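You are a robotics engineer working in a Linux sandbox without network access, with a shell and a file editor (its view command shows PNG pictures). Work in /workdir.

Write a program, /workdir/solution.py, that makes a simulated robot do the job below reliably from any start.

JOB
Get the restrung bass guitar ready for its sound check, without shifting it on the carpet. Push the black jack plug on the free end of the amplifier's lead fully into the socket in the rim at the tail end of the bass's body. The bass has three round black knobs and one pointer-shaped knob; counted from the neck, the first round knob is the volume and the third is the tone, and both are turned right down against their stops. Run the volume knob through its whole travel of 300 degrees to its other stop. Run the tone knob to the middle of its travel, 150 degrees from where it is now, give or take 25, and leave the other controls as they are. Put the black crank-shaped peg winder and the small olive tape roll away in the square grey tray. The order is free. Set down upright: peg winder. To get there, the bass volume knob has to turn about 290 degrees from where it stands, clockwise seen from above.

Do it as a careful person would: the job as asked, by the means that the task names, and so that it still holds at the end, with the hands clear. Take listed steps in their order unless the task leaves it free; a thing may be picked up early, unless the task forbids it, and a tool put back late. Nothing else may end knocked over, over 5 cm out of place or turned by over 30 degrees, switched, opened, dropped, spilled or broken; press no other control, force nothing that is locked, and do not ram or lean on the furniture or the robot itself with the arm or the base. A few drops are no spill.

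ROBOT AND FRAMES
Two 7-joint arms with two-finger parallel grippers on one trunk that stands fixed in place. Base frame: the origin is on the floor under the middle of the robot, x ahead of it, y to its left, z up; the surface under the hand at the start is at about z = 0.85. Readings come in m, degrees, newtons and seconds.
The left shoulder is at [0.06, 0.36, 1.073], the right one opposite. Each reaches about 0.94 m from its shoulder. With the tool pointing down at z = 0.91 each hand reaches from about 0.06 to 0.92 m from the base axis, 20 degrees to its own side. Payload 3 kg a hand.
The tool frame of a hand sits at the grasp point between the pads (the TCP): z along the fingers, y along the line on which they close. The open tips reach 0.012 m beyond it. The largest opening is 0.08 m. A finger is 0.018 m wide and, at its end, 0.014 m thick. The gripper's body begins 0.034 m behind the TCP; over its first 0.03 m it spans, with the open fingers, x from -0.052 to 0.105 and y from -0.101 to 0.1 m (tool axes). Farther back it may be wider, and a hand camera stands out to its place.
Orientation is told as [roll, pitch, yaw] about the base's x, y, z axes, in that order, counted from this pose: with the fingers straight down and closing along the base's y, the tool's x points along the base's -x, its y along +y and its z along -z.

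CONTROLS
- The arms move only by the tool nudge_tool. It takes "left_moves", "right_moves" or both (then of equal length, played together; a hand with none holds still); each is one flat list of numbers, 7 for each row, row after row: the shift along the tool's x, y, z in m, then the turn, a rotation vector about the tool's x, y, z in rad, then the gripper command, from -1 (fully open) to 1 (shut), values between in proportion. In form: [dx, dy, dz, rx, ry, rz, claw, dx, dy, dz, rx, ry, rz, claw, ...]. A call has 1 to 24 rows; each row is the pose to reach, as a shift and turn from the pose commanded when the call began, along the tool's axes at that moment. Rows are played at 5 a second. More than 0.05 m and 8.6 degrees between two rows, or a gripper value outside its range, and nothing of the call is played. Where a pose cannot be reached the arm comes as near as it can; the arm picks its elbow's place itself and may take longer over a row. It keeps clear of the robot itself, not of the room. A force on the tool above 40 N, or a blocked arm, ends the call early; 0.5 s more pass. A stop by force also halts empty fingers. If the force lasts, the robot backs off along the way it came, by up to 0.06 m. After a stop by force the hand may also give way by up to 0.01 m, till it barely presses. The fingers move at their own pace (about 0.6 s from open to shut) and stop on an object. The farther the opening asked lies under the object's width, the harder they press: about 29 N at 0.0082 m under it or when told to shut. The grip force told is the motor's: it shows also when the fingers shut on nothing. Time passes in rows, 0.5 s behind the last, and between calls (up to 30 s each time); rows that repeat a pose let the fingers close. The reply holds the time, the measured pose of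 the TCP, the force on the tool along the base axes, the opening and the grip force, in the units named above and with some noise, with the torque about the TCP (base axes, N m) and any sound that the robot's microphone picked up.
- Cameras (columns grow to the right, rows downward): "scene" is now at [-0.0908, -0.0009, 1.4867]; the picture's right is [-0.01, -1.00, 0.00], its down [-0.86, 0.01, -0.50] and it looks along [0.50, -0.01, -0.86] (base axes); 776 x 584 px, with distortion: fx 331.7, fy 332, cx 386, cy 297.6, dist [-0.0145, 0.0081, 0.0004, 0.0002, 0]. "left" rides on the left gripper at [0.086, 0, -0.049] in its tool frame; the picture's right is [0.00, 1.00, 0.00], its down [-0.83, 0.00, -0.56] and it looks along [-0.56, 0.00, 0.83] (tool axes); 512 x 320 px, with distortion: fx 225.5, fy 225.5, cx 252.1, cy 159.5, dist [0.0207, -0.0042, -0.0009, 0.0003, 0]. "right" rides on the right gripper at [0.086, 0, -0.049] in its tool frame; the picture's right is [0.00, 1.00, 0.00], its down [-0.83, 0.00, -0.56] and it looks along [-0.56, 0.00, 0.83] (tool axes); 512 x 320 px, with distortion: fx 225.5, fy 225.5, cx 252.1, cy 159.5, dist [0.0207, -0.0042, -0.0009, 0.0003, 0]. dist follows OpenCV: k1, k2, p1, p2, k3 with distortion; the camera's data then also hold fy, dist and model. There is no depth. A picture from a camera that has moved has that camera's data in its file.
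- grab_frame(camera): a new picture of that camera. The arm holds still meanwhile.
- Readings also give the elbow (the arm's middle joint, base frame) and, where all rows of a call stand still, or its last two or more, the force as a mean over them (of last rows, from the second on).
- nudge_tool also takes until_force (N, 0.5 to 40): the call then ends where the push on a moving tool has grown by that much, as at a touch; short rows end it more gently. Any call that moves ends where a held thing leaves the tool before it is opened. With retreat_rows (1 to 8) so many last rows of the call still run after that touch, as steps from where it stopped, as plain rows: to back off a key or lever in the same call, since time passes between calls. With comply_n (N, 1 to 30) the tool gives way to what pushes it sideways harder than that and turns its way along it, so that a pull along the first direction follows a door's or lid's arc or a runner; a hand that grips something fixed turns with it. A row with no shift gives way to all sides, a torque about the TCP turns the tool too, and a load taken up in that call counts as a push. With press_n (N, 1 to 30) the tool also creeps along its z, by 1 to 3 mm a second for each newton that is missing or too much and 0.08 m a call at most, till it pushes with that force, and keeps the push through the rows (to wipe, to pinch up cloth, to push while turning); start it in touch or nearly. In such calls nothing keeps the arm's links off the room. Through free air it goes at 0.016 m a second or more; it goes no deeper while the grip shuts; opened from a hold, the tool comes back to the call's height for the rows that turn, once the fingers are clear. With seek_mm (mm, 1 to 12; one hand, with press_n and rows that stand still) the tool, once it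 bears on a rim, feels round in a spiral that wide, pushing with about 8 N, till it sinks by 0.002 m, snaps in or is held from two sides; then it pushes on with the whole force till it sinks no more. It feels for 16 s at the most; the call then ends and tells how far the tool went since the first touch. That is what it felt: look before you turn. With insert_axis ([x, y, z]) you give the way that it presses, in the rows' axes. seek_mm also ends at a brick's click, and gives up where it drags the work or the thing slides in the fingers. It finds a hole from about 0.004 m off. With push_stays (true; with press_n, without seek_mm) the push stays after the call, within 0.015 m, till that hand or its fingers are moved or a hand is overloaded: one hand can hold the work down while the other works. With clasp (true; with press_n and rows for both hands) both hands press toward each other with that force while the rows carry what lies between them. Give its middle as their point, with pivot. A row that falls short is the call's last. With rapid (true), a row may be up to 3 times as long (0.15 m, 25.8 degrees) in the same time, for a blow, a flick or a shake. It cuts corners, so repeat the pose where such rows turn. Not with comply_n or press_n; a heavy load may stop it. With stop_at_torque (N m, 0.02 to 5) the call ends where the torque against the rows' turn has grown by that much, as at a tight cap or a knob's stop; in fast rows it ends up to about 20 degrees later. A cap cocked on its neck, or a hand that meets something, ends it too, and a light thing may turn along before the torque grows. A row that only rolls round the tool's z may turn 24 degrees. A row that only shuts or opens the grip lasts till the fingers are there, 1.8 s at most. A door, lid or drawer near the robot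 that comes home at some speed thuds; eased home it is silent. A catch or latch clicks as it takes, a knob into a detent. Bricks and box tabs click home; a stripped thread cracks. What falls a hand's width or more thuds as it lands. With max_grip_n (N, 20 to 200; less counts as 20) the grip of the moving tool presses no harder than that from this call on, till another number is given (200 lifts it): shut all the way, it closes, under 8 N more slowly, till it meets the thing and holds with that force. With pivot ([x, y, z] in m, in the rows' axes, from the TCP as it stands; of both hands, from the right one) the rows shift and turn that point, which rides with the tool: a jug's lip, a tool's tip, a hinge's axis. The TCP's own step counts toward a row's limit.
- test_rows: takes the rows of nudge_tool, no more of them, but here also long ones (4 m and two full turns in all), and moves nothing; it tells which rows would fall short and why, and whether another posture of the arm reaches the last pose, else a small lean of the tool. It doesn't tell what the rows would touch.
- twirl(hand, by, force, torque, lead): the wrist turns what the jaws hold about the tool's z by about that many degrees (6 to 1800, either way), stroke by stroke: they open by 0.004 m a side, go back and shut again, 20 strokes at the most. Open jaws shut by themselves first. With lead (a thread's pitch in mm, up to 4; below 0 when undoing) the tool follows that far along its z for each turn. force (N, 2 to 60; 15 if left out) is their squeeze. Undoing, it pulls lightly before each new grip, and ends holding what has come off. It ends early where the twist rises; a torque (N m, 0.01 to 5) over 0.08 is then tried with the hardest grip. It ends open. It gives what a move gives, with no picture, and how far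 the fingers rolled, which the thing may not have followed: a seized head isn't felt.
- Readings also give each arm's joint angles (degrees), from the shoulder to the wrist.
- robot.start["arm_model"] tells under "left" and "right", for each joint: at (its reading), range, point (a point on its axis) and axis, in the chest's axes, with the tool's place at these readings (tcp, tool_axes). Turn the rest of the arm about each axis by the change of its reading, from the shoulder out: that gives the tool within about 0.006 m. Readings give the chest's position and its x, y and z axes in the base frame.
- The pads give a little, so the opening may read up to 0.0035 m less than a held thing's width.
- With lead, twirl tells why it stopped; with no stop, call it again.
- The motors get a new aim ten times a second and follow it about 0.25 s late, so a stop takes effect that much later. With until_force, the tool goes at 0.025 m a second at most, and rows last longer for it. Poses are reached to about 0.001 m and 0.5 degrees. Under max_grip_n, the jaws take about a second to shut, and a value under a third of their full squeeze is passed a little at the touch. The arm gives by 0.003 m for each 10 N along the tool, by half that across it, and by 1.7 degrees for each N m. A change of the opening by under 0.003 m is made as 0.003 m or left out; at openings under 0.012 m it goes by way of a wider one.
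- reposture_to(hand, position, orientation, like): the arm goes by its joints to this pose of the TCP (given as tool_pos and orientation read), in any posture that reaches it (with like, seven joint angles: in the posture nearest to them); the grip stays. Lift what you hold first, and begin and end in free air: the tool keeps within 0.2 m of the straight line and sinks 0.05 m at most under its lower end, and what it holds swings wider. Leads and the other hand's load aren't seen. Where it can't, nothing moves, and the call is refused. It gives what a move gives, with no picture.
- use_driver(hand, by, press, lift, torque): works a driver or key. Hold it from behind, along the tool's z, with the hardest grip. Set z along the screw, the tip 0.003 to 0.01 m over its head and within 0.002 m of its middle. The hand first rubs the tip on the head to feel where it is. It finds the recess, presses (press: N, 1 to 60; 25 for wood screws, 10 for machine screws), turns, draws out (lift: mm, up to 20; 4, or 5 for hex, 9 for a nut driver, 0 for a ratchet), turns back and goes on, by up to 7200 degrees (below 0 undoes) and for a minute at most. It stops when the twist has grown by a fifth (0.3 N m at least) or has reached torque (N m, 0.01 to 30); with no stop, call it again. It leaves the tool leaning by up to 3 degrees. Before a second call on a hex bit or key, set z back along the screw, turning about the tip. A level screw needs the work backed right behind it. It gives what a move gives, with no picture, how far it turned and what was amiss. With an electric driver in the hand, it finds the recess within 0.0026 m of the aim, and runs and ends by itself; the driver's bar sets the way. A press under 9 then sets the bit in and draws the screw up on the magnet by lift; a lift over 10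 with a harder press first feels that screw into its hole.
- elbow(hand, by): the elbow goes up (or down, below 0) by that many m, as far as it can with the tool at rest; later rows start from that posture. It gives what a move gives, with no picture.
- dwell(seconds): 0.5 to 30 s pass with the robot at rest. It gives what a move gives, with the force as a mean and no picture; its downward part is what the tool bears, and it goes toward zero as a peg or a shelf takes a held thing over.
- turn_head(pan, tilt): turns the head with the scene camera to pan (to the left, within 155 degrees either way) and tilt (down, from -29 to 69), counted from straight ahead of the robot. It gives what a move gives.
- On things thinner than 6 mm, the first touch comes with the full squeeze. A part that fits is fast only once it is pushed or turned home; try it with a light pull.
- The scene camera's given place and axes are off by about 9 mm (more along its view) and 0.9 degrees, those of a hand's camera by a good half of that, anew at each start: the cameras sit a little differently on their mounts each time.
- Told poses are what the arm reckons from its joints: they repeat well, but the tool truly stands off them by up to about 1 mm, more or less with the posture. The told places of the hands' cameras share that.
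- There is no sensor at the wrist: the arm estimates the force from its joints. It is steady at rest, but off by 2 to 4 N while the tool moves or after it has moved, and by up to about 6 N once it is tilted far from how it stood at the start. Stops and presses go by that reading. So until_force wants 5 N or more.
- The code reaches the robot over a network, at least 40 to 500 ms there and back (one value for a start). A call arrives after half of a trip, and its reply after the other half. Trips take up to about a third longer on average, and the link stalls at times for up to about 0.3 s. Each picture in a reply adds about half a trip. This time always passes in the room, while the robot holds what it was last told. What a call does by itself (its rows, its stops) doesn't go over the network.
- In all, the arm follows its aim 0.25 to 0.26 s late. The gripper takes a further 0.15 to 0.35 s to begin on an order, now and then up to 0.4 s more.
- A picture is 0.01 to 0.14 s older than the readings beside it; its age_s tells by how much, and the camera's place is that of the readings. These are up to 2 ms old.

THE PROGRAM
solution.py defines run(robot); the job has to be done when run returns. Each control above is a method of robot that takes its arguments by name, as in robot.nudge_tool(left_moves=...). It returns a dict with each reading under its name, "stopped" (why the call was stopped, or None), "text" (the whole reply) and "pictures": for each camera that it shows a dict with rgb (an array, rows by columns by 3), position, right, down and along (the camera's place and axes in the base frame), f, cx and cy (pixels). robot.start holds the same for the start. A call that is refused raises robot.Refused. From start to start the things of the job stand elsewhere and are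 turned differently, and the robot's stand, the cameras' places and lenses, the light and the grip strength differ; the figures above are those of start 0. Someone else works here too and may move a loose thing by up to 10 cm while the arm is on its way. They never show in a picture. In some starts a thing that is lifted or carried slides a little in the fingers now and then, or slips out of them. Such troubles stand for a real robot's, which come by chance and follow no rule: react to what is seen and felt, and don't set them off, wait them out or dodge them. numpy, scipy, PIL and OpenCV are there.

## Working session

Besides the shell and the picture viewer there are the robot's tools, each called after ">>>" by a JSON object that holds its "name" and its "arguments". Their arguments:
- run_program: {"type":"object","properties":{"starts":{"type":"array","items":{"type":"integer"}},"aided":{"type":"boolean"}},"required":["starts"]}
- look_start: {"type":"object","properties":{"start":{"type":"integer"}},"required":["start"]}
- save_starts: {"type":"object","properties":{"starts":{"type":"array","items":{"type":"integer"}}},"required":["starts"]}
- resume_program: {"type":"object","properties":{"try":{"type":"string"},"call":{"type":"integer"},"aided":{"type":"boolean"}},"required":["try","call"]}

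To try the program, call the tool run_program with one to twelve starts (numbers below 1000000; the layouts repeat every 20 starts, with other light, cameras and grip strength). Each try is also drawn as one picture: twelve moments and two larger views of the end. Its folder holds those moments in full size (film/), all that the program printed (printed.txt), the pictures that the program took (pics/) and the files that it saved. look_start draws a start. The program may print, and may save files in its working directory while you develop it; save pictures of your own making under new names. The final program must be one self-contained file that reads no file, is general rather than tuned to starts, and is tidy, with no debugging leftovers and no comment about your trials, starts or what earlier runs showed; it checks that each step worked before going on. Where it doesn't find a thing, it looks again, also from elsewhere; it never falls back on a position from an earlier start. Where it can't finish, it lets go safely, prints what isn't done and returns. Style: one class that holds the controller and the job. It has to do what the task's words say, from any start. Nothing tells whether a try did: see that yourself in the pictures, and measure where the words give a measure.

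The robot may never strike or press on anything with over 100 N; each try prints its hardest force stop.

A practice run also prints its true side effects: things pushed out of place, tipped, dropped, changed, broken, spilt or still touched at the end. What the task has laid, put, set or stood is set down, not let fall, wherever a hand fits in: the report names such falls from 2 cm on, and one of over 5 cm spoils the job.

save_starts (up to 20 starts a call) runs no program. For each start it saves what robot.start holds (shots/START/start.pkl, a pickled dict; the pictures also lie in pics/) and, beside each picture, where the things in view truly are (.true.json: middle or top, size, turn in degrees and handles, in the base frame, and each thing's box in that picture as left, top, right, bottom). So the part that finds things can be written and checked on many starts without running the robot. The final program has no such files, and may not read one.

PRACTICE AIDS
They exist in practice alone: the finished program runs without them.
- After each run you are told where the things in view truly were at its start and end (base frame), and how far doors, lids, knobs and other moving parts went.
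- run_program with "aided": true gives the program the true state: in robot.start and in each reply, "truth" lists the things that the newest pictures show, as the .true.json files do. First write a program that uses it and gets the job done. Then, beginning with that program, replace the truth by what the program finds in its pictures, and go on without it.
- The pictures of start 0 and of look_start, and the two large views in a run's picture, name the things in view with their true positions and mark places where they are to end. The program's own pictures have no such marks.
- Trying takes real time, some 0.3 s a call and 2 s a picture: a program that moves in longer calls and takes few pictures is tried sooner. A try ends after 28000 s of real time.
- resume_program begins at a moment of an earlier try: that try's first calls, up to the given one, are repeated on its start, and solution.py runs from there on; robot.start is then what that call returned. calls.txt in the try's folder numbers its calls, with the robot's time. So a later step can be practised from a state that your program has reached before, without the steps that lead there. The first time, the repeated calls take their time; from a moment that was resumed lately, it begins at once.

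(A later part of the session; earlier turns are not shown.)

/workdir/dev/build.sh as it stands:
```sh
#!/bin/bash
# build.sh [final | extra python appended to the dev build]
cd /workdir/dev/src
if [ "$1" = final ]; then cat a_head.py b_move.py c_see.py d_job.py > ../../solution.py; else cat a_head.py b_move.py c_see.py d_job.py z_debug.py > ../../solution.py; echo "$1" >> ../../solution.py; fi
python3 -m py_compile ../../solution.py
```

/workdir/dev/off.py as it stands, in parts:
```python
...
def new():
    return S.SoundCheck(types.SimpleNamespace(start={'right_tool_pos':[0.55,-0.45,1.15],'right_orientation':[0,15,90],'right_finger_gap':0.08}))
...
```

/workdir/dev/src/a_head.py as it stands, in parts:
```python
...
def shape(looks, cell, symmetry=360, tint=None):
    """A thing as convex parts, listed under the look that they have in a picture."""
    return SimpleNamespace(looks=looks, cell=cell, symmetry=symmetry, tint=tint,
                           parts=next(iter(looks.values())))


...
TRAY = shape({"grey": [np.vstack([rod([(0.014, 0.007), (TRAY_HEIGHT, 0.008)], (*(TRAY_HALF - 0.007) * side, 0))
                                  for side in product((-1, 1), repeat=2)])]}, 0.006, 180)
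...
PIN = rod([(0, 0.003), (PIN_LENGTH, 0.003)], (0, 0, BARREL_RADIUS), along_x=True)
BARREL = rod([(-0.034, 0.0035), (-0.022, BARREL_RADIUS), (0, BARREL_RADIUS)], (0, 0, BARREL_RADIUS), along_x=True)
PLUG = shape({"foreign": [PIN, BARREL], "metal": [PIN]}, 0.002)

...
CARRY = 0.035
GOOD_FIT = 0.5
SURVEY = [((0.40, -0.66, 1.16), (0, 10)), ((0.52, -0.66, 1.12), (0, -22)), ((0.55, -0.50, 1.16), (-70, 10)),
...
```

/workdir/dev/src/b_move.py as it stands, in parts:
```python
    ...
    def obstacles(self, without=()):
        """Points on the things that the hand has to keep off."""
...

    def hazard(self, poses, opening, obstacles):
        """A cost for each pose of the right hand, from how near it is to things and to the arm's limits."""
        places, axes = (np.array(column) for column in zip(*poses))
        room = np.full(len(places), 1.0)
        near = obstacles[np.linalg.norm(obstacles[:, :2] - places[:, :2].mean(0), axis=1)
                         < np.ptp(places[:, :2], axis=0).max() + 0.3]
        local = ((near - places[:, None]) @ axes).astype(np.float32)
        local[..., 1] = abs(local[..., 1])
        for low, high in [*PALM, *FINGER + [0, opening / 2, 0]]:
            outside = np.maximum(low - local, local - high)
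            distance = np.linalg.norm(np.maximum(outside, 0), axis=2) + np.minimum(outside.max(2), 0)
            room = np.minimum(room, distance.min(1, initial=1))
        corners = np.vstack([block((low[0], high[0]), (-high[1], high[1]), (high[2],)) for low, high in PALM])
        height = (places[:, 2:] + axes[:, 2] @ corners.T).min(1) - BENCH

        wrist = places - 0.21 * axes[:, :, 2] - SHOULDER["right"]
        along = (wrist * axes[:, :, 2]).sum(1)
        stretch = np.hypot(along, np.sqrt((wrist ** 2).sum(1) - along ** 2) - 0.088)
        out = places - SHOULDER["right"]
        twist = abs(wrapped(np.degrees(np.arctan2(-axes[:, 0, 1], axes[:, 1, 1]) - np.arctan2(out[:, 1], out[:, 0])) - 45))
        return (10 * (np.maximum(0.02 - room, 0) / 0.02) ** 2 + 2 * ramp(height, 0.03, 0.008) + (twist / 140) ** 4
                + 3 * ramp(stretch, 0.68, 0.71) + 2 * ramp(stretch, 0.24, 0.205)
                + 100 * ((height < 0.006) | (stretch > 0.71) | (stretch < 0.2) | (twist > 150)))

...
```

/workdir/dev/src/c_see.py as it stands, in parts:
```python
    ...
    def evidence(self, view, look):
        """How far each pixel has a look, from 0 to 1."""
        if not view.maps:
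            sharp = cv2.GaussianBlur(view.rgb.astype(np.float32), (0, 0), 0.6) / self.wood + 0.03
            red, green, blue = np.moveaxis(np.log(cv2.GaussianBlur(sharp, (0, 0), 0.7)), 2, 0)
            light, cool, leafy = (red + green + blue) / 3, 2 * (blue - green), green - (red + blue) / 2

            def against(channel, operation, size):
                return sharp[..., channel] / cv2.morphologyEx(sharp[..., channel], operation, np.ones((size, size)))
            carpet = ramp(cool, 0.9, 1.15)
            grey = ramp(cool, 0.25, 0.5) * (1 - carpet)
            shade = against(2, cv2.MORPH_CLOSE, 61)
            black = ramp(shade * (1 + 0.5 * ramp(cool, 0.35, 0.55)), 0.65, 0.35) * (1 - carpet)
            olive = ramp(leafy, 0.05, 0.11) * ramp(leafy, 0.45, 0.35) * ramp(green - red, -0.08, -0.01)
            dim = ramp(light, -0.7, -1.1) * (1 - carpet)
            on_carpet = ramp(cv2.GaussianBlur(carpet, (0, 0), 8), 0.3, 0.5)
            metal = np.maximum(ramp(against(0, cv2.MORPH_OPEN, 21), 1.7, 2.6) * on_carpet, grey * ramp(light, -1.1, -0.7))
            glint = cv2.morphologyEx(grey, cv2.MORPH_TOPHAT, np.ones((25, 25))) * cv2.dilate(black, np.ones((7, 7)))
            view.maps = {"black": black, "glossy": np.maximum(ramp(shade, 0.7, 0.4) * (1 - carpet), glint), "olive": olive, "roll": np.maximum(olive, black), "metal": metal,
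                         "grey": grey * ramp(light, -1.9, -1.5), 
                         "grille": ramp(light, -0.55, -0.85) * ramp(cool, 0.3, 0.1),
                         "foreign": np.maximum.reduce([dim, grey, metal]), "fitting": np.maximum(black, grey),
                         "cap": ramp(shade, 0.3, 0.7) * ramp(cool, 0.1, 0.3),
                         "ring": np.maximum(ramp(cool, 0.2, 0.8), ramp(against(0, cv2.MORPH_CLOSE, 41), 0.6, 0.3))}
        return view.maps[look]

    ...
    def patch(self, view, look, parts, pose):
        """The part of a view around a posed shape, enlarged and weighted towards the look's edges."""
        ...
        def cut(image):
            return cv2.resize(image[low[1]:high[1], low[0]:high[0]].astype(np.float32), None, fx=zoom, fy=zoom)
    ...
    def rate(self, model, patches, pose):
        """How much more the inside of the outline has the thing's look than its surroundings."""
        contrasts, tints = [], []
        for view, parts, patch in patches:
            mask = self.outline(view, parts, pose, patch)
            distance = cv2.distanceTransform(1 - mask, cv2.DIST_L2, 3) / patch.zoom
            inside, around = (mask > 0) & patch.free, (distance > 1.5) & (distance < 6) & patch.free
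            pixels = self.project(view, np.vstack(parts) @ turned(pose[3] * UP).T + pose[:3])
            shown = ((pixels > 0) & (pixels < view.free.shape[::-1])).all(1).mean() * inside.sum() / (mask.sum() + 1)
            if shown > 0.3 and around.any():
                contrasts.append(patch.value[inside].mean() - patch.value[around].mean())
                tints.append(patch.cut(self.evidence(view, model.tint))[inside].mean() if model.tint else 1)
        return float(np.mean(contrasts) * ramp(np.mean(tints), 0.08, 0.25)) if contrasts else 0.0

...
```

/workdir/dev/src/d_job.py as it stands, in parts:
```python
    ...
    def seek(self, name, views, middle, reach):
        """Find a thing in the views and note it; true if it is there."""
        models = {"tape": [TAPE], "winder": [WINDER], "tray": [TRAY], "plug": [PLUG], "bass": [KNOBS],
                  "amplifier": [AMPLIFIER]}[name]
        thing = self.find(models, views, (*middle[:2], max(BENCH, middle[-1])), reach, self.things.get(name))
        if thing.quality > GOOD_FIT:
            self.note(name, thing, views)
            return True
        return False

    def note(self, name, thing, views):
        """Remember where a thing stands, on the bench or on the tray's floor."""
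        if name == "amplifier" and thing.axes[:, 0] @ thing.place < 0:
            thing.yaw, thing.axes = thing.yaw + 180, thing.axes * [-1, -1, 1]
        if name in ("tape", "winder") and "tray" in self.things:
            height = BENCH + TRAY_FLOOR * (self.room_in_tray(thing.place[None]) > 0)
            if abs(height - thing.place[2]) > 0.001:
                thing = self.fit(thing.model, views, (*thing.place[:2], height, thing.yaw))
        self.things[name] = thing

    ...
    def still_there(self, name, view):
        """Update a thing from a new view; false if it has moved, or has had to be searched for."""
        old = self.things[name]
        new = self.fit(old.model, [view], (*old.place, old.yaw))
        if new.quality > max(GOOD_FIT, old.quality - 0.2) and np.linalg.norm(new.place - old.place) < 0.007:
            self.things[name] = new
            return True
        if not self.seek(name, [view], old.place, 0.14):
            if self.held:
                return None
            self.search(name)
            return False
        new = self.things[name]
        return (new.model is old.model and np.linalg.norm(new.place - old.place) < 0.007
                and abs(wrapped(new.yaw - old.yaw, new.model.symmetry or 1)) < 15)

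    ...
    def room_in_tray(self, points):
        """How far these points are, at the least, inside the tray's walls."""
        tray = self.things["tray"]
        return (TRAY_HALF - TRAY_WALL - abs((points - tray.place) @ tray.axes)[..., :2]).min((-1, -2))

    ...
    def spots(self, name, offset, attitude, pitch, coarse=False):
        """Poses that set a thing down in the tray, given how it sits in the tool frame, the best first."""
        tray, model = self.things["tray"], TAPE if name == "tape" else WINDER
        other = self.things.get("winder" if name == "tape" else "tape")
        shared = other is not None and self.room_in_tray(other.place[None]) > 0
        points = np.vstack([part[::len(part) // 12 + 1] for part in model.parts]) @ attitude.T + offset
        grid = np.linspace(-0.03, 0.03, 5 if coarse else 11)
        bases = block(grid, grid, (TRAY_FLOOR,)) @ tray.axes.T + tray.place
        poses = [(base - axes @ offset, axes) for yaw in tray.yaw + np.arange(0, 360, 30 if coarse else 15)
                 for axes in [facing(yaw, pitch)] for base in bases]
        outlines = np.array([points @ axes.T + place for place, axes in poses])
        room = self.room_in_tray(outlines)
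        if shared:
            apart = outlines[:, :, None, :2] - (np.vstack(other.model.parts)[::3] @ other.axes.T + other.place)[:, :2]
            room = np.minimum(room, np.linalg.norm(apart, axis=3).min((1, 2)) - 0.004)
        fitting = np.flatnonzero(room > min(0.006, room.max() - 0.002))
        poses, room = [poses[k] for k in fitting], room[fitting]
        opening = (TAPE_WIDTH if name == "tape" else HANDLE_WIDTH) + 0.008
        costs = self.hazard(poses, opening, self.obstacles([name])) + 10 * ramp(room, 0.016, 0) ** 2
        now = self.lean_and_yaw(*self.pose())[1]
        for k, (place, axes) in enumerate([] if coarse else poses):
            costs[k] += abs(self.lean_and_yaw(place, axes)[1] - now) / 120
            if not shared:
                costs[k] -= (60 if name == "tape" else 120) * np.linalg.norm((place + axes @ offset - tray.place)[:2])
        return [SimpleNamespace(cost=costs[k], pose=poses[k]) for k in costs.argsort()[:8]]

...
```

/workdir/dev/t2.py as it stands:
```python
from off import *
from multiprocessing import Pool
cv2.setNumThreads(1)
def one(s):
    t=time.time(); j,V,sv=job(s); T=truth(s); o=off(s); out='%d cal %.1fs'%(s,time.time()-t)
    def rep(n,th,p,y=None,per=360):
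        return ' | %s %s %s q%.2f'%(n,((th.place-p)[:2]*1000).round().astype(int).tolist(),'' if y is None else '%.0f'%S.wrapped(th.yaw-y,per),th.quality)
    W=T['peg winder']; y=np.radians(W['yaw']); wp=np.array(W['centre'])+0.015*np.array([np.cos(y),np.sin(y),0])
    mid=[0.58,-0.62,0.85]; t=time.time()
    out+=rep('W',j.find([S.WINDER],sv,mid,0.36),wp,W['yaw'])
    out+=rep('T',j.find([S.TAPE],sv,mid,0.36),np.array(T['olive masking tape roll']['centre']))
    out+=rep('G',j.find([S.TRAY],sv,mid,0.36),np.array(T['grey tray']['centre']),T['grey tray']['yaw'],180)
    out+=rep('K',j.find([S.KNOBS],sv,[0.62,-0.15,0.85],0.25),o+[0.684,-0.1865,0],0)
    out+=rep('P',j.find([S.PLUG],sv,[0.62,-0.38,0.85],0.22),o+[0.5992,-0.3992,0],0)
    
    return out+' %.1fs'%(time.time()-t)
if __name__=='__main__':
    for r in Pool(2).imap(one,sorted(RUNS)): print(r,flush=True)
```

View /tmp/m.png

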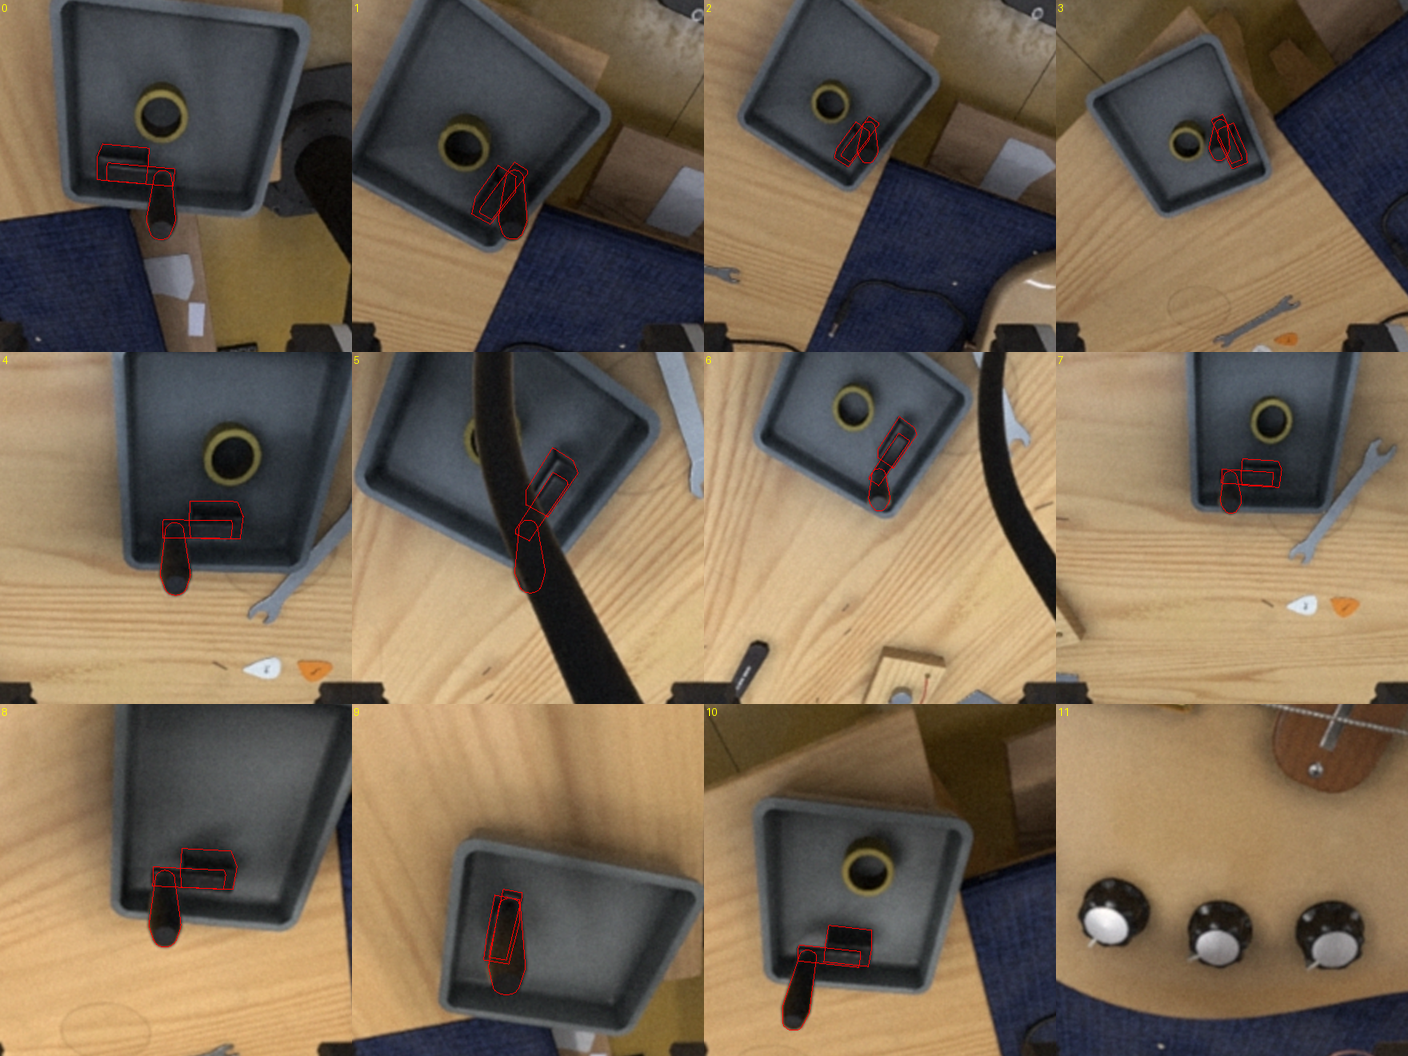

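```bash
cd /workdir/dev; python3 - <<'E'
from ed import *
rep('a_head.py','PLUG = shape({"foreign": [PIN, BARREL], "metal": [PIN]}, 0.002)','PLUG = shape({"foreign": [PIN, BARREL], "metal": [PIN]}, 0.002, tint="dim")')
rep('c_see.py','''"foreign": np.maximum.reduce''','''"dim": dim, "foreign": np.maximum.reduce''')
rep('c_see.py','''                tints.append(patch.cut(self.evidence(view, model.tint))[inside].mean() if model.tint else 1)''','''                if parts is model.parts:
                    tints.append(patch.cut(self.evidence(view, model.tint))[inside].mean() if model.tint else 1)''')
rep('c_see.py','''if contrasts else 0.0''','''if tints else 0.0''')
rep('b_move.py','def hazard(self, poses, opening, obstacles):','def hazard(self, poses, opening, obstacles, margin=0.02):')
rep('b_move.py','(np.maximum(0.02 - room, 0) / 0.02) ** 2','np.maximum(1 - room / margin, 0) ** 2')
rep('d_job.py','costs = self.hazard(poses, opening, self.obstacles([name])) +','costs = self.hazard(poses, opening, self.obstacles([name]), 0.014) +')
rep('d_job.py','(60 if name == "tape" else 120) *','100 *')
rep('d_job.py','''        if thing.quality > GOOD_FIT:
            self.note''','''        if self.convincing(thing):
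            self.note''')
rep('d_job.py','''    def note(self''','''    def convincing(self, thing):
        """Whether a fit is good enough; in the tray's shade the contrast is low, and nothing else lies there."""
        shaded = thing.model is not TRAY and "tray" in self.things and self.room_in_tray(thing.place[None]) > 0
        return thing.quality > (0.3 if shaded else GOOD_FIT)

    def note(self''')
rep('d_job.py','if new.quality > max(GOOD_FIT, old.quality - 0.2) and','if self.convincing(new) and new.quality > old.quality - 0.2 and')
rep('a_head.py','GOOD_FIT = 0.5','GOOD_FIT = 0.55')
E
python3 t2.py | cut -c1-150 | awk -F'|' '{print $1,$NF}' | xargs -d'\n' -n4; ./build.sh
```

```text
20 cal 0.8s   P [0, 0] -0 q0.84 2.6s 21 cal 0.8s   P [-1, 0] 0 q0.85 2.7s 22 cal 0.7s   P [0, -2] -0 q0.79 2.6s 23 cal 0.7s   P [-2, -3] 0 q0.81 2.7s
24 cal 0.7s   P [1, -2] -0 q0.79 2.9s 25 cal 0.7s   P [2, 0] 0 q0.81 2.9s 26 cal 0.7s   P [-1, -3] 0 q0.78 2.6s 27 cal 0.7s   P [-2, -3] -0 q0.77 2.5s
28 cal 0.7s   P [-1, 1] 0 q0.78 2.6s 29 cal 0.6s   P [-1, -2] -0 q0.81 2.6s 30 cal 0.6s   P [-2, -2] 1 q0.83 2.6s 31 cal 0.7s   P [1, 0] 0 q0.85 2.8s
32 cal 0.7s   P [-1, -3] -1 q0.81 2.4s 33 cal 0.7s   P [0, -1] 0 q0.80 2.6s 34 cal 0.7s   P [0, 1] -0 q0.80 2.3s 35 cal 0.7s   P [-3, 0] -0 q0.82 2.7s
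36 cal 0.7s   P [0, -1] -0 q0.79 2.6s 37 cal 0.7s   P [-3, -1] 0 q0.84 2.7s 38 cal 0.7s   P [-1, -3] 0 q0.80 2.4s 39 cal 0.8s   P [-1, -3] 0 q0.81 2.2s
```

>>> {"name": "run_program", "arguments": {"starts": [42,43,44,45,46,47,48,49], "aided": true}}

```text
start 42: the program ran to its end; ended at 300 s after 179 calls; force stops 1, the hardest at 40 N; side effects: bass is still touched; picture: runs/013_start42/film.png
truly, at the start (base frame, m): black jack plug middle [0.633, -0.4, 0.856], turned -90.0 degrees; bass guitar middle [0.616, 0.244, 0.911], turned 38.0 degrees; bass volume knob middle [0.725, -0.101, 0.904], turned to 0.0 degrees (shut 0.0, open 300.0); bass tone knob middle [0.734, -0.187, 0.898], turned to 0.0 degrees (shut 0.0, open 300.0); peg winder middle [0.516, -0.648, 0.887], turned -163.0 degrees; grey tray top [0.485, -0.537, 0.854], turned 38.0 degrees; olive masking tape roll middle [0.401, -0.727, 0.859], turned 46.0 degrees; pickup selector switch middle [0.558, 0.132, 0.927], turned to 0.0 degrees (shut -22.0, open 22.0); bass boost knob middle [0.734, -0.144, 0.901], turned to 20.0 degrees (shut 0.0, open 300.0); filter pointer knob middle [0.718, -0.225, 0.894], turned to 135.0 degrees (shut 0.0, open 150.0); grey tray middle [0.485, -0.537, 0.862], turned 38.0 degrees
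truly, at the end (base frame, m): black jack plug middle [0.779, -0.259, 0.868], turned 38.0 degrees; bass guitar middle [0.621, 0.244, 0.911], turned 37.0 degrees; bass volume knob middle [0.726, -0.103, 0.904], turned to 299.2 degrees (shut 0.0, open 300.0); bass tone knob middle [0.734, -0.189, 0.898], turned to 152.1 degrees (shut 0.0, open 300.0); peg winder middle [0.492, -0.561, 0.891], turned -143.0 degrees; grey tray top [0.485, -0.537, 0.854], turned 38.0 degrees; olive masking tape roll middle [0.474, -0.525, 0.863], turned -8.0 degrees; bass boost knob middle [0.735, -0.146, 0.901], turned to 20.0 degrees (shut 0.0, open 300.0); filter pointer knob middle [0.718, -0.227, 0.894], turned to 135.0 degrees (shut 0.0, open 150.0); cordless screwdriver middle [0.481, 0.013, 0.746], turned 29.0 degrees; white plastic strip middle [0.428, -0.164, 0.73], turned -90.0 degrees; plastic template middle [0.458, -0.24, 0.731], turned -90.0 degrees; pickup selector switch middle [0.562, 0.132, 0.927], turned to 0.0 degrees (shut -22.0, open 22.0); cork sanding block middle [0.485, 0.117, 0.734], turned -90.0 degrees; brass ferrule middle [0.431, 0.118, 0.734], turned -140.0 degrees; rosewood block middle [0.452, 0.176, 0.738], turned -140.0 degrees
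truly, parts that move: bass volume knob turns from 0 (shut) to 300 (open) degrees: 0 at the start, 0 to 299.2 on the way, 299.2 at the end; bass tone knob turns from 0 (shut) to 300 (open) degrees: 0 at the start, 0 to 152.1 on the way, 152.1 at the end; pickup selector switch turns from -22 (shut) to 22 (open) degrees: 0 at the start, 0 to 0 on the way, 0 at the end; bass boost knob turns from 0 (shut) to 300 (open) degrees: 20 at the start, 20 to 20 on the way, 20 at the end; filter pointer knob turns from 0 (shut) to 150 (open) degrees: 135 at the start, 135 to 135 on the way, 135 at the end; amplifier volume knob turns from 0 (shut) to 300 (open) degrees: 0 at the start, 0 to 0 on the way, 0 at the end; contact cleaner spray button slides from 0 (shut) to 3 (open) mm: -0 at the start, -0 to -0 on the way, -0 at the end; preamp switch turns from -22 (shut) to 22 (open) degrees: 22 at the start, 22 to 22 on the way, 22 at the end
Not done: plugging the lead in: the plug is not to be seen

start 43: the program ran to its end; ended at 302 s after 166 calls; force stops 0; side effects: bass is still touched; picture: runs/013_start43/film.png
truly, at the start (base frame, m): black jack plug middle [0.583, -0.35, 0.856], turned -90.0 degrees; bass guitar middle [0.567, 0.294, 0.911], turned 38.0 degrees; bass volume knob middle [0.675, -0.052, 0.904], turned to 0.0 degrees (shut 0.0, open 300.0); bass tone knob middle [0.684, -0.137, 0.898], turned to 0.0 degrees (shut 0.0, open 300.0); peg winder middle [0.458, -0.418, 0.887], turned 8.0 degrees; grey tray top [0.388, -0.522, 0.854], turned -80.0 degrees; olive masking tape roll middle [0.59, -0.652, 0.859], turned 79.0 degrees; pickup selector switch middle [0.508, 0.182, 0.927], turned to 0.0 degrees (shut -22.0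, open 22.0); grey tray middle [0.388, -0.522, 0.862], turned -80.0 degrees; silver jack plug middle [0.808, -0.526, 1.053], turned -90.0 degrees; bass boost knob middle [0.684, -0.095, 0.901], turned to 20.0 degrees (shut 0.0, open 300.0)
truly, at the end (base frame, m): black jack plug middle [0.73, -0.209, 0.868], turned 38.0 degrees; bass guitar middle [0.571, 0.294, 0.911], turned 37.0 degrees; bass volume knob middle [0.676, -0.053, 0.904], turned to 299.0 degrees (shut 0.0, open 300.0); bass tone knob middle [0.684, -0.139, 0.898], turned to 151.6 degrees (shut 0.0, open 300.0); peg winder middle [0.406, -0.514, 0.891], turned -64.0 degrees; grey tray top [0.388, -0.522, 0.854], turned -80.0 degrees; olive masking tape roll middle [0.374, -0.524, 0.863], turned 75.0 degrees; bass boost knob middle [0.685, -0.096, 0.901], turned to 20.0 degrees (shut 0.0, open 300.0); filter pointer knob middle [0.668, -0.177, 0.894], turned to 135.0 degrees (shut 0.0, open 150.0); cordless screwdriver middle [0.431, 0.063, 0.746], turned 29.0 degrees; white plastic strip middle [0.378, -0.114, 0.73], turned -90.0 degrees; plastic template middle [0.408, -0.19, 0.731], turned -90.0 degrees; pickup selector switch middle [0.512, 0.182, 0.927], turned to 0.0 degrees (shut -22.0, open 22.0); cork sanding block middle [0.435, 0.167, 0.734], turned -90.0 degrees; brass ferrule middle [0.381, 0.168, 0.734], turned -140.0 degrees; instrument lead middle [0.717, -0.359, 0.887]
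truly, parts that move: bass volume knob turns from 0 (shut) to 300 (open) degrees: 0 at the start, 0 to 299 on the way, 299 at the end; bass tone knob turns from 0 (shut) to 300 (open) degrees: 0 at the start, 0 to 151.6 on the way, 151.6 at the end; pickup selector switch turns from -22 (shut) to 22 (open) degrees: 0 at the start, 0 to 0 on the way, 0 at the end; bass boost knob turns from 0 (shut) to 300 (open) degrees: 20 at the start, 20 to 20 on the way, 20 at the end; amplifier volume knob turns from 0 (shut) to 300 (open) degrees: 0 at the start, 0 to 0 on the way, 0 at the end; amplifier power switch turns from -22 (shut) to 22 (open) degrees: -22 at the start, -22 to -22 on the way, -22 at the end; filter pointer knob turns from 0 (shut) to 150 (open) degrees: 135 at the start, 135 to 135 on the way, 135 at the end; preamp switch turns from -22 (shut) to 22 (open) degrees: 22 at the start, 22 to 22 on the way, 22 at the end
Not done: plugging the lead in: the plug is not to be seen

start 44: the program ran to its end; ended at 304 s after 176 calls; force stops 0; side effects: bass is still touched; picture: runs/013_start44/film.png
truly, at the start (base frame, m): black jack plug middle [0.633, -0.4, 0.856], turned -90.0 degrees; bass guitar middle [0.617, 0.244, 0.911], turned 38.0 degrees; bass volume knob middle [0.725, -0.102, 0.904], turned to 0.0 degrees (shut 0.0, open 300.0); bass tone knob middle [0.734, -0.187, 0.898], turned to 0.0 degrees (shut 0.0, open 300.0); peg winder middle [0.408, -0.469, 0.887], turned -141.0 degrees; grey tray top [0.466, -0.603, 0.854], turned 130.0 degrees; olive masking tape roll middle [0.451, -0.77, 0.859], turned -168.0 degrees; grey tray middle [0.466, -0.603, 0.862], turned 130.0 degrees
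truly, at the end (base frame, m): black jack plug middle [0.78, -0.26, 0.868], turned 37.0 degrees; bass guitar middle [0.624, 0.244, 0.911], turned 37.0 degrees; bass volume knob middle [0.727, -0.104, 0.904], turned to 299.4 degrees (shut 0.0, open 300.0); bass tone knob middle [0.735, -0.19, 0.898], turned to 150.5 degrees (shut 0.0, open 300.0); peg winder middle [0.45, -0.606, 0.891], turned -81.0 degrees; grey tray top [0.466, -0.603, 0.854], turned 130.0 degrees; olive masking tape roll middle [0.48, -0.589, 0.863], turned -113.0 degrees; bass boost knob middle [0.736, -0.147, 0.901], turned to 20.0 degrees (shut 0.0, open 300.0); filter pointer knob middle [0.718, -0.228, 0.894], turned to 135.0 degrees (shut 0.0, open 150.0); cordless screwdriver middle [0.481, 0.013, 0.746], turned 29.0 degrees; white plastic strip middle [0.428, -0.164, 0.73], turned -90.0 degrees; pickup selector switch middle [0.564, 0.132, 0.927], turned to 0.0 degrees (shut -22.0, open 22.0); plastic template middle [0.458, -0.24, 0.731], turned -90.0 degrees; cork sanding block middle [0.485, 0.116, 0.734], turned -90.0 degrees; brass ferrule middle [0.431, 0.118, 0.734], turned -140.0 degrees; copper desoldering braid middle [0.893, -0.029, 0.853]
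truly, parts that move: bass volume knob turns from 0 (shut) to 300 (open) degrees: 0 at the start, 0 to 299.4 on the way, 299.4 at the end; bass tone knob turns from 0 (shut) to 300 (open) degrees: 0 at the start, 0 to 150.5 on the way, 150.5 at the end; amplifier volume knob turns from 0 (shut) to 300 (open) degrees: 0 at the start, 0 to 0 on the way, 0 at the end; filter pointer knob turns from 0 (shut) to 150 (open) degrees: 135 at the start, 135 to 135 on the way, 135 at the end; bass boost knob turns from 0 (shut) to 300 (open) degrees: 20 at the start, 20 to 20 on the way, 20 at the end; pickup selector switch turns from -22 (shut) to 22 (open) degrees: 0 at the start, 0 to 0 on the way, 0 at the end; contact cleaner spray button slides from 0 (shut) to 3 (open) mm: -0 at the start, -0 to -0 on the way, -0 at the end; preamp switch turns from -22 (shut) to 22 (open) degrees: 22 at the start, 22 to 22 on the way, 22 at the end
Not done: plugging the lead in: the plug is not to be seen

start 45: the program ran to its end; ended at 354 s after 180 calls; force stops 0; side effects: bass is still touched; picture: runs/013_start45/film.png
truly, at the start (base frame, m): black jack plug middle [0.633, -0.35, 0.856], turned -90.0 degrees; bass guitar middle [0.616, 0.294, 0.911], turned 38.0 degrees; bass volume knob middle [0.725, -0.051, 0.904], turned to 0.0 degrees (shut 0.0, open 300.0); bass tone knob middle [0.734, -0.137, 0.898], turned to 0.0 degrees (shut 0.0, open 300.0); peg winder middle [0.42, -0.411, 0.887], turned -122.0 degrees; grey tray top [0.583, -0.695, 0.854], turned -89.0 degrees; olive masking tape roll middle [0.483, -0.668, 0.859], turned 93.0 degrees; pickup selector switch middle [0.558, 0.182, 0.927], turned to 0.0 degrees (shut -22.0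, open 22.0); bass boost knob middle [0.734, -0.094, 0.901], turned to 20.0 degrees (shut 0.0, open 300.0); filter pointer knob middle [0.718, -0.175, 0.894], turned to 135.0 degrees (shut 0.0, open 150.0)
truly, at the end (base frame, m): black jack plug middle [0.779, -0.21, 0.868], turned 37.0 degrees; bass guitar middle [0.623, 0.293, 0.911], turned 37.0 degrees; bass volume knob middle [0.726, -0.054, 0.904], turned to 293.8 degrees (shut 0.0, open 300.0); bass tone knob middle [0.735, -0.14, 0.898], turned to 151.7 degrees (shut 0.0, open 300.0); peg winder middle [0.607, -0.704, 0.891], turned -90.0 degrees; grey tray top [0.583, -0.695, 0.854], turned -89.0 degrees; olive masking tape roll middle [0.569, -0.695, 0.863], turned 79.0 degrees; bass boost knob middle [0.736, -0.097, 0.901], turned to 20.0 degrees (shut 0.0, open 300.0); filter pointer knob middle [0.718, -0.178, 0.894], turned to 135.0 degrees (shut 0.0, open 150.0); cordless screwdriver middle [0.481, 0.063, 0.746], turned 29.0 degrees; white plastic strip middle [0.428, -0.114, 0.73], turned -90.0 degrees; plastic template middle [0.458, -0.19, 0.731], turned -90.0 degrees; pickup selector switch middle [0.564, 0.182, 0.927], turned to 0.0 degrees (shut -22.0, open 22.0); cork sanding block middle [0.485, 0.167, 0.734], turned -90.0 degrees; brass ferrule middle [0.431, 0.168, 0.734], turned -140.0 degrees; rosewood block middle [0.452, 0.226, 0.738], turned -140.0 degrees
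truly, parts that move: bass volume knob turns from 0 (shut) to 300 (open) degrees: 0 at the start, 0 to 293.8 on the way, 293.8 at the end; bass tone knob turns from 0 (shut) to 300 (open) degrees: 0 at the start, 0 to 151.8 on the way, 151.7 at the end; pickup selector switch turns from -22 (shut) to 22 (open) degrees: 0 at the start, 0 to 0 on the way, 0 at the end; bass boost knob turns from 0 (shut) to 300 (open) degrees: 20 at the start, 20 to 20 on the way, 20 at the end; filter pointer knob turns from 0 (shut) to 150 (open) degrees: 135 at the start, 135 to 135 on the way, 135 at the end; amplifier volume knob turns from 0 (shut) to 300 (open) degrees: 0 at the start, 0 to 0 on the way, 0 at the end; preamp switch turns from -22 (shut) to 22 (open) degrees: 22 at the start, 22 to 22 on the way, 22 at the end
Not done: plugging the lead in: the plug is not to be seen

start 46: the program ran to its end; ended at 282 s after 166 calls; force stops 1, the hardest at 40 N; side effects: none; picture: runs/013_start46/film.png
truly, at the start (base frame, m): black jack plug middle [0.633, -0.4, 0.856], turned -90.0 degrees; bass guitar middle [0.616, 0.244, 0.911], turned 38.0 degrees; bass volume knob middle [0.725, -0.101, 0.904], turned to 0.0 degrees (shut 0.0, open 300.0); bass tone knob middle [0.734, -0.187, 0.898], turned to 0.0 degrees (shut 0.0, open 300.0); peg winder middle [0.5, -0.444, 0.887], turned 60.0 degrees; grey tray top [0.404, -0.719, 0.854], turned -150.0 degrees; olive masking tape roll middle [0.66, -0.655, 0.859], turned 83.0 degrees; pickup selector switch middle [0.558, 0.132, 0.927], turned to 0.0 degrees (shut -22.0, open 22.0); bass boost knob middle [0.734, -0.144, 0.901], turned to 20.0 degrees (shut 0.0, open 300.0); filter pointer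 knob middle [0.718, -0.225, 0.894], turned to 135.0 degrees (shut 0.0, open 150.0)
truly, at the end (base frame, m): black jack plug middle [0.78, -0.26, 0.868], turned 37.0 degrees; bass guitar middle [0.623, 0.244, 0.911], turned 37.0 degrees; bass volume knob middle [0.726, -0.103, 0.904], turned to 298.2 degrees (shut 0.0, open 300.0); bass tone knob middle [0.735, -0.189, 0.898], turned to 151.0 degrees (shut 0.0, open 300.0); peg winder middle [0.421, -0.729, 0.891], turned 47.0 degrees; grey tray top [0.404, -0.719, 0.854], turned -150.0 degrees; olive masking tape roll middle [0.394, -0.702, 0.863], turned 8.0 degrees; bass boost knob middle [0.736, -0.146, 0.901], turned to 20.0 degrees (shut 0.0, open 300.0); filter pointer knob middle [0.718, -0.227, 0.894], turned to 135.0 degrees (shut 0.0, open 150.0); cordless screwdriver middle [0.481, 0.013, 0.746], turned 29.0 degrees; white plastic strip middle [0.428, -0.164, 0.73], turned -90.0 degrees; plastic template middle [0.458, -0.24, 0.731], turned -90.0 degrees; pickup selector switch middle [0.563, 0.132, 0.927], turned to 0.0 degrees (shut -22.0, open 22.0); cork sanding block middle [0.485, 0.117, 0.734], turned -90.0 degrees; brass ferrule middle [0.431, 0.118, 0.734], turned -140.0 degrees; rosewood block middle [0.452, 0.176, 0.738], turned -140.0 degrees
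truly, parts that move: bass volume knob turns from 0 (shut) to 300 (open) degrees: 0 at the start, 0 to 298.2 on the way, 298.2 at the end; bass tone knob turns from 0 (shut) to 300 (open) degrees: 0 at the start, 0 to 151 on the way, 151 at the end; pickup selector switch turns from -22 (shut) to 22 (open) degrees: 0 at the start, 0 to 0 on the way, 0 at the end; bass boost knob turns from 0 (shut) to 300 (open) degrees: 20 at the start, 20 to 20 on the way, 20 at the end; filter pointer knob turns from 0 (shut) to 150 (open) degrees: 135 at the start, 135 to 135 on the way, 135 at the end; amplifier volume knob turns from 0 (shut) to 300 (open) degrees: 0 at the start, 0 to 0 on the way, 0 at the end; contact cleaner spray button slides from 0 (shut) to 3 (open) mm: -0 at the start, -0 to -0 on the way, -0 at the end; preamp switch turns from -22 (shut) to 22 (open) degrees: 22 at the start, 22 to 22 on the way, 22 at the end
Not done: plugging the lead in: the plug is not to be seen

start 47: the program ran to its end; ended at 231 s after 135 calls; force stops 0; side effects: none; picture: runs/013_start47/film.png
truly, at the start (base frame, m): black jack plug middle [0.633, -0.4, 0.856], turned -90.0 degrees; bass guitar middle [0.617, 0.244, 0.911], turned 38.0 degrees; bass volume knob middle [0.725, -0.102, 0.904], turned to 0.0 degrees (shut 0.0, open 300.0); bass tone knob middle [0.734, -0.187, 0.898], turned to 0.0 degrees (shut 0.0, open 300.0); peg winder middle [0.526, -0.46, 0.887], turned -123.0 degrees; grey tray top [0.5, -0.775, 0.854], turned -170.0 degrees; olive masking tape roll middle [0.786, -0.748, 0.859], turned 141.0 degrees; pickup selector switch middle [0.558, 0.132, 0.927], turned to 0.0 degrees (shut -22.0, open 22.0)
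truly, at the end (base frame, m): black jack plug middle [0.78, -0.258, 0.868], turned 38.0 degrees; bass guitar middle [0.619, 0.244, 0.911], turned 38.0 degrees; bass volume knob middle [0.725, -0.102, 0.904], turned to 298.6 degrees (shut 0.0, open 300.0); bass tone knob middle [0.734, -0.188, 0.898], turned to 150.5 degrees (shut 0.0, open 300.0); peg winder middle [0.476, -0.784, 0.891], turned -95.0 degrees; filter pointer knob middle [0.718, -0.226, 0.894], turned to 135.0 degrees (shut 0.0, open 150.0); bass boost knob middle [0.735, -0.145, 0.901], turned to 20.0 degrees (shut 0.0, open 300.0); instrument lead middle [0.767, -0.408, 0.887]; contact cleaner can middle [0.979, -0.114, 0.907], turned -70.0 degrees; pickup selector switch middle [0.561, 0.132, 0.927], turned to 0.0 degrees (shut -22.0, open 22.0); silver jack plug middle [0.858, -0.576, 1.053], turned -90.0 degrees; purple guitar pick middle [0.993, 0.007, 1.007], turned -90.0 degrees; copper desoldering braid middle [0.893, -0.029, 0.853]; black guitar pick middle [0.999, 0.025, 1.006], turned 110.0 degrees; green guitar pick middle [0.98, 0.034, 1.006], turned -70.0 degrees; desoldering wick spool middle [0.974, -0.047, 0.867], turned 40.0 degrees
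truly, parts that move: bass volume knob turns from 0 (shut) to 300 (open) degrees: 0 at the start, 0 to 298.6 on the way, 298.6 at the end; bass tone knob turns from 0 (shut) to 300 (open) degrees: 0 at the start, 0 to 150.5 on the way, 150.5 at the end; pickup selector switch turns from -22 (shut) to 22 (open) degrees: 0 at the start, 0 to 0 on the way, 0 at the end; amplifier volume knob turns from 0 (shut) to 300 (open) degrees: 0 at the start, 0 to 0 on the way, 0 at the end; filter pointer knob turns from 0 (shut) to 150 (open) degrees: 135 at the start, 135 to 135 on the way, 135 at the end; bass boost knob turns from 0 (shut) to 300 (open) degrees: 20 at the start, 20 to 20 on the way, 20 at the end; preamp switch turns from -22 (shut) to 22 (open) degrees: 22 at the start, 22 to 22 on the way, 22 at the end

start 48: the program ran to its end; ended at 250 s after 135 calls; force stops 0; side effects: none; picture: runs/013_start48/film.png
truly, at the start (base frame, m): black jack plug middle [0.583, -0.4, 0.856], turned -90.0 degrees; bass guitar middle [0.567, 0.244, 0.911], turned 38.0 degrees; bass volume knob middle [0.675, -0.102, 0.904], turned to 0.0 degrees (shut 0.0, open 300.0); bass tone knob middle [0.684, -0.187, 0.898], turned to 0.0 degrees (shut 0.0, open 300.0); peg winder middle [0.662, -0.442, 0.887], turned 68.0 degrees; grey tray top [0.455, -0.724, 0.854], turned -27.0 degrees; olive masking tape roll middle [0.54, -0.62, 0.859], turned 107.0 degrees; pickup selector switch middle [0.508, 0.132, 0.927], turned to 0.0 degrees (shut -22.0, open 22.0); grey tray middle [0.455, -0.724, 0.862], turned -27.0 degrees; pot nut spanner middle [0.58, -0.575, 0.851], turned -88.0 degrees
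truly, at the end (base frame, m): black jack plug middle [0.73, -0.259, 0.868], turned 38.0 degrees; bass guitar middle [0.57, 0.244, 0.911], turned 38.0 degrees; bass volume knob middle [0.676, -0.103, 0.904], turned to 298.5 degrees (shut 0.0, open 300.0); bass tone knob middle [0.684, -0.189, 0.898], turned to 151.8 degrees (shut 0.0, open 300.0); peg winder middle [0.473, -0.718, 0.891], turned 122.0 degrees; grey tray top [0.455, -0.724, 0.854], turned -27.0 degrees; olive masking tape roll middle [0.447, -0.738, 0.863], turned 155.0 degrees; filter pointer knob middle [0.668, -0.227, 0.894], turned to 135.0 degrees (shut 0.0, open 150.0); bass boost knob middle [0.685, -0.146, 0.901], turned to 20.0 degrees (shut 0.0, open 300.0); instrument lead middle [0.718, -0.408, 0.887]; contact cleaner can middle [0.929, -0.114, 0.907], turned -70.0 degrees; pickup selector switch middle [0.511, 0.132, 0.927], turned to 0.0 degrees (shut -22.0, open 22.0); silver jack plug middle [0.808, -0.576, 1.053], turned -90.0 degrees; purple guitar pick middle [0.943, 0.007, 1.007], turned -90.0 degrees; copper desoldering braid middle [0.843, -0.029, 0.853]; black guitar pick middle [0.949, 0.025, 1.006], turned 110.0 degrees
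truly, parts that move: bass volume knob turns from 0 (shut) to 300 (open) degrees: 0 at the start, 0 to 298.5 on the way, 298.5 at the end; bass tone knob turns from 0 (shut) to 300 (open) degrees: 0 at the start, 0 to 151.8 on the way, 151.8 at the end; pickup selector switch turns from -22 (shut) to 22 (open) degrees: 0 at the start, 0 to 0 on the way, 0 at the end; amplifier volume knob turns from 0 (shut) to 300 (open) degrees: 0 at the start, 0 to 0 on the way, 0 at the end; amplifier power switch turns from -22 (shut) to 22 (open) degrees: -22 at the start, -22 to -22 on the way, -22 at the end; filter pointer knob turns from 0 (shut) to 150 (open) degrees: 135 at the start, 135 to 135 on the way, 135 at the end; bass boost knob turns from 0 (shut) to 300 (open) degrees: 20 at the start, 20 to 20 on the way, 20 at the end; preamp switch turns from -22 (shut) to 22 (open) degrees: 22 at the start, 22 to 22 on the way, 22 at the end

start 49: the program ran to its end; ended at 242 s after 135 calls; force stops 0; side effects: none; picture: runs/013_start49/film.png
truly, at the start (base frame, m): black jack plug middle [0.633, -0.4, 0.856], turned -90.0 degrees; bass guitar middle [0.616, 0.244, 0.911], turned 38.0 degrees; bass volume knob middle [0.725, -0.101, 0.904], turned to 0.0 degrees (shut 0.0, open 300.0); bass tone knob middle [0.734, -0.187, 0.898], turned to 0.0 degrees (shut 0.0, open 300.0); peg winder middle [0.697, -0.486, 0.887], turned 5.0 degrees; grey tray top [0.403, -0.74, 0.854], turned 148.0 degrees; olive masking tape roll middle [0.477, -0.469, 0.859], turned 154.0 degrees; pickup selector switch middle [0.558, 0.132, 0.927], turned to 0.0 degrees (shut -22.0, open 22.0)
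truly, at the end (base frame, m): black jack plug middle [0.78, -0.258, 0.868], turned 38.0 degrees; bass guitar middle [0.62, 0.244, 0.911], turned 38.0 degrees; bass volume knob middle [0.726, -0.102, 0.904], turned to 299.4 degrees (shut 0.0, open 300.0); bass tone knob middle [0.734, -0.188, 0.898], turned to 149.8 degrees (shut 0.0, open 300.0); peg winder middle [0.404, -0.757, 0.891], turned -31.0 degrees; olive masking tape roll middle [0.414, -0.725, 0.863], turned -178.0 degrees; filter pointer knob middle [0.718, -0.226, 0.894], turned to 135.0 degrees (shut 0.0, open 150.0); bass boost knob middle [0.735, -0.145, 0.901], turned to 20.0 degrees (shut 0.0, open 300.0); instrument lead middle [0.767, -0.407, 0.887]; contact cleaner can middle [0.979, -0.114, 0.907], turned -70.0 degrees; pickup selector switch middle [0.561, 0.132, 0.927], turned to 0.0 degrees (shut -22.0, open 22.0); silver jack plug middle [0.858, -0.576, 1.053], turned -90.0 degrees; purple guitar pick middle [0.993, 0.008, 1.007], turned -90.0 degrees; copper desoldering braid middle [0.893, -0.029, 0.853]; black guitar pick middle [0.999, 0.026, 1.006], turned 110.0 degrees; green guitar pick middle [0.98, 0.034, 1.006], turned -70.0 degrees
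truly, parts that move: bass volume knob turns from 0 (shut) to 300 (open) degrees: 0 at the start, 0 to 299.4 on the way, 299.4 at the end; bass tone knob turns from 0 (shut) to 300 (open) degrees: 0 at the start, 0 to 149.9 on the way, 149.8 at the end; pickup selector switch turns from -22 (shut) to 22 (open) degrees: 0 at the start, 0 to 0 on the way, 0 at the end; amplifier volume knob turns from 0 (shut) to 300 (open) degrees: 0 at the start, 0 to 0 on the way, 0 at the end; filter pointer knob turns from 0 (shut) to 150 (open) degrees: 135 at the start, 135 to 135 on the way, 135 at the end; bass boost knob turns from 0 (shut) to 300 (open) degrees: 20 at the start, 20 to 20 on the way, 20 at the end; preamp switch turns from -22 (shut) to 22 (open) degrees: 22 at the start, 22 to 22 on the way, 22 at the end
```

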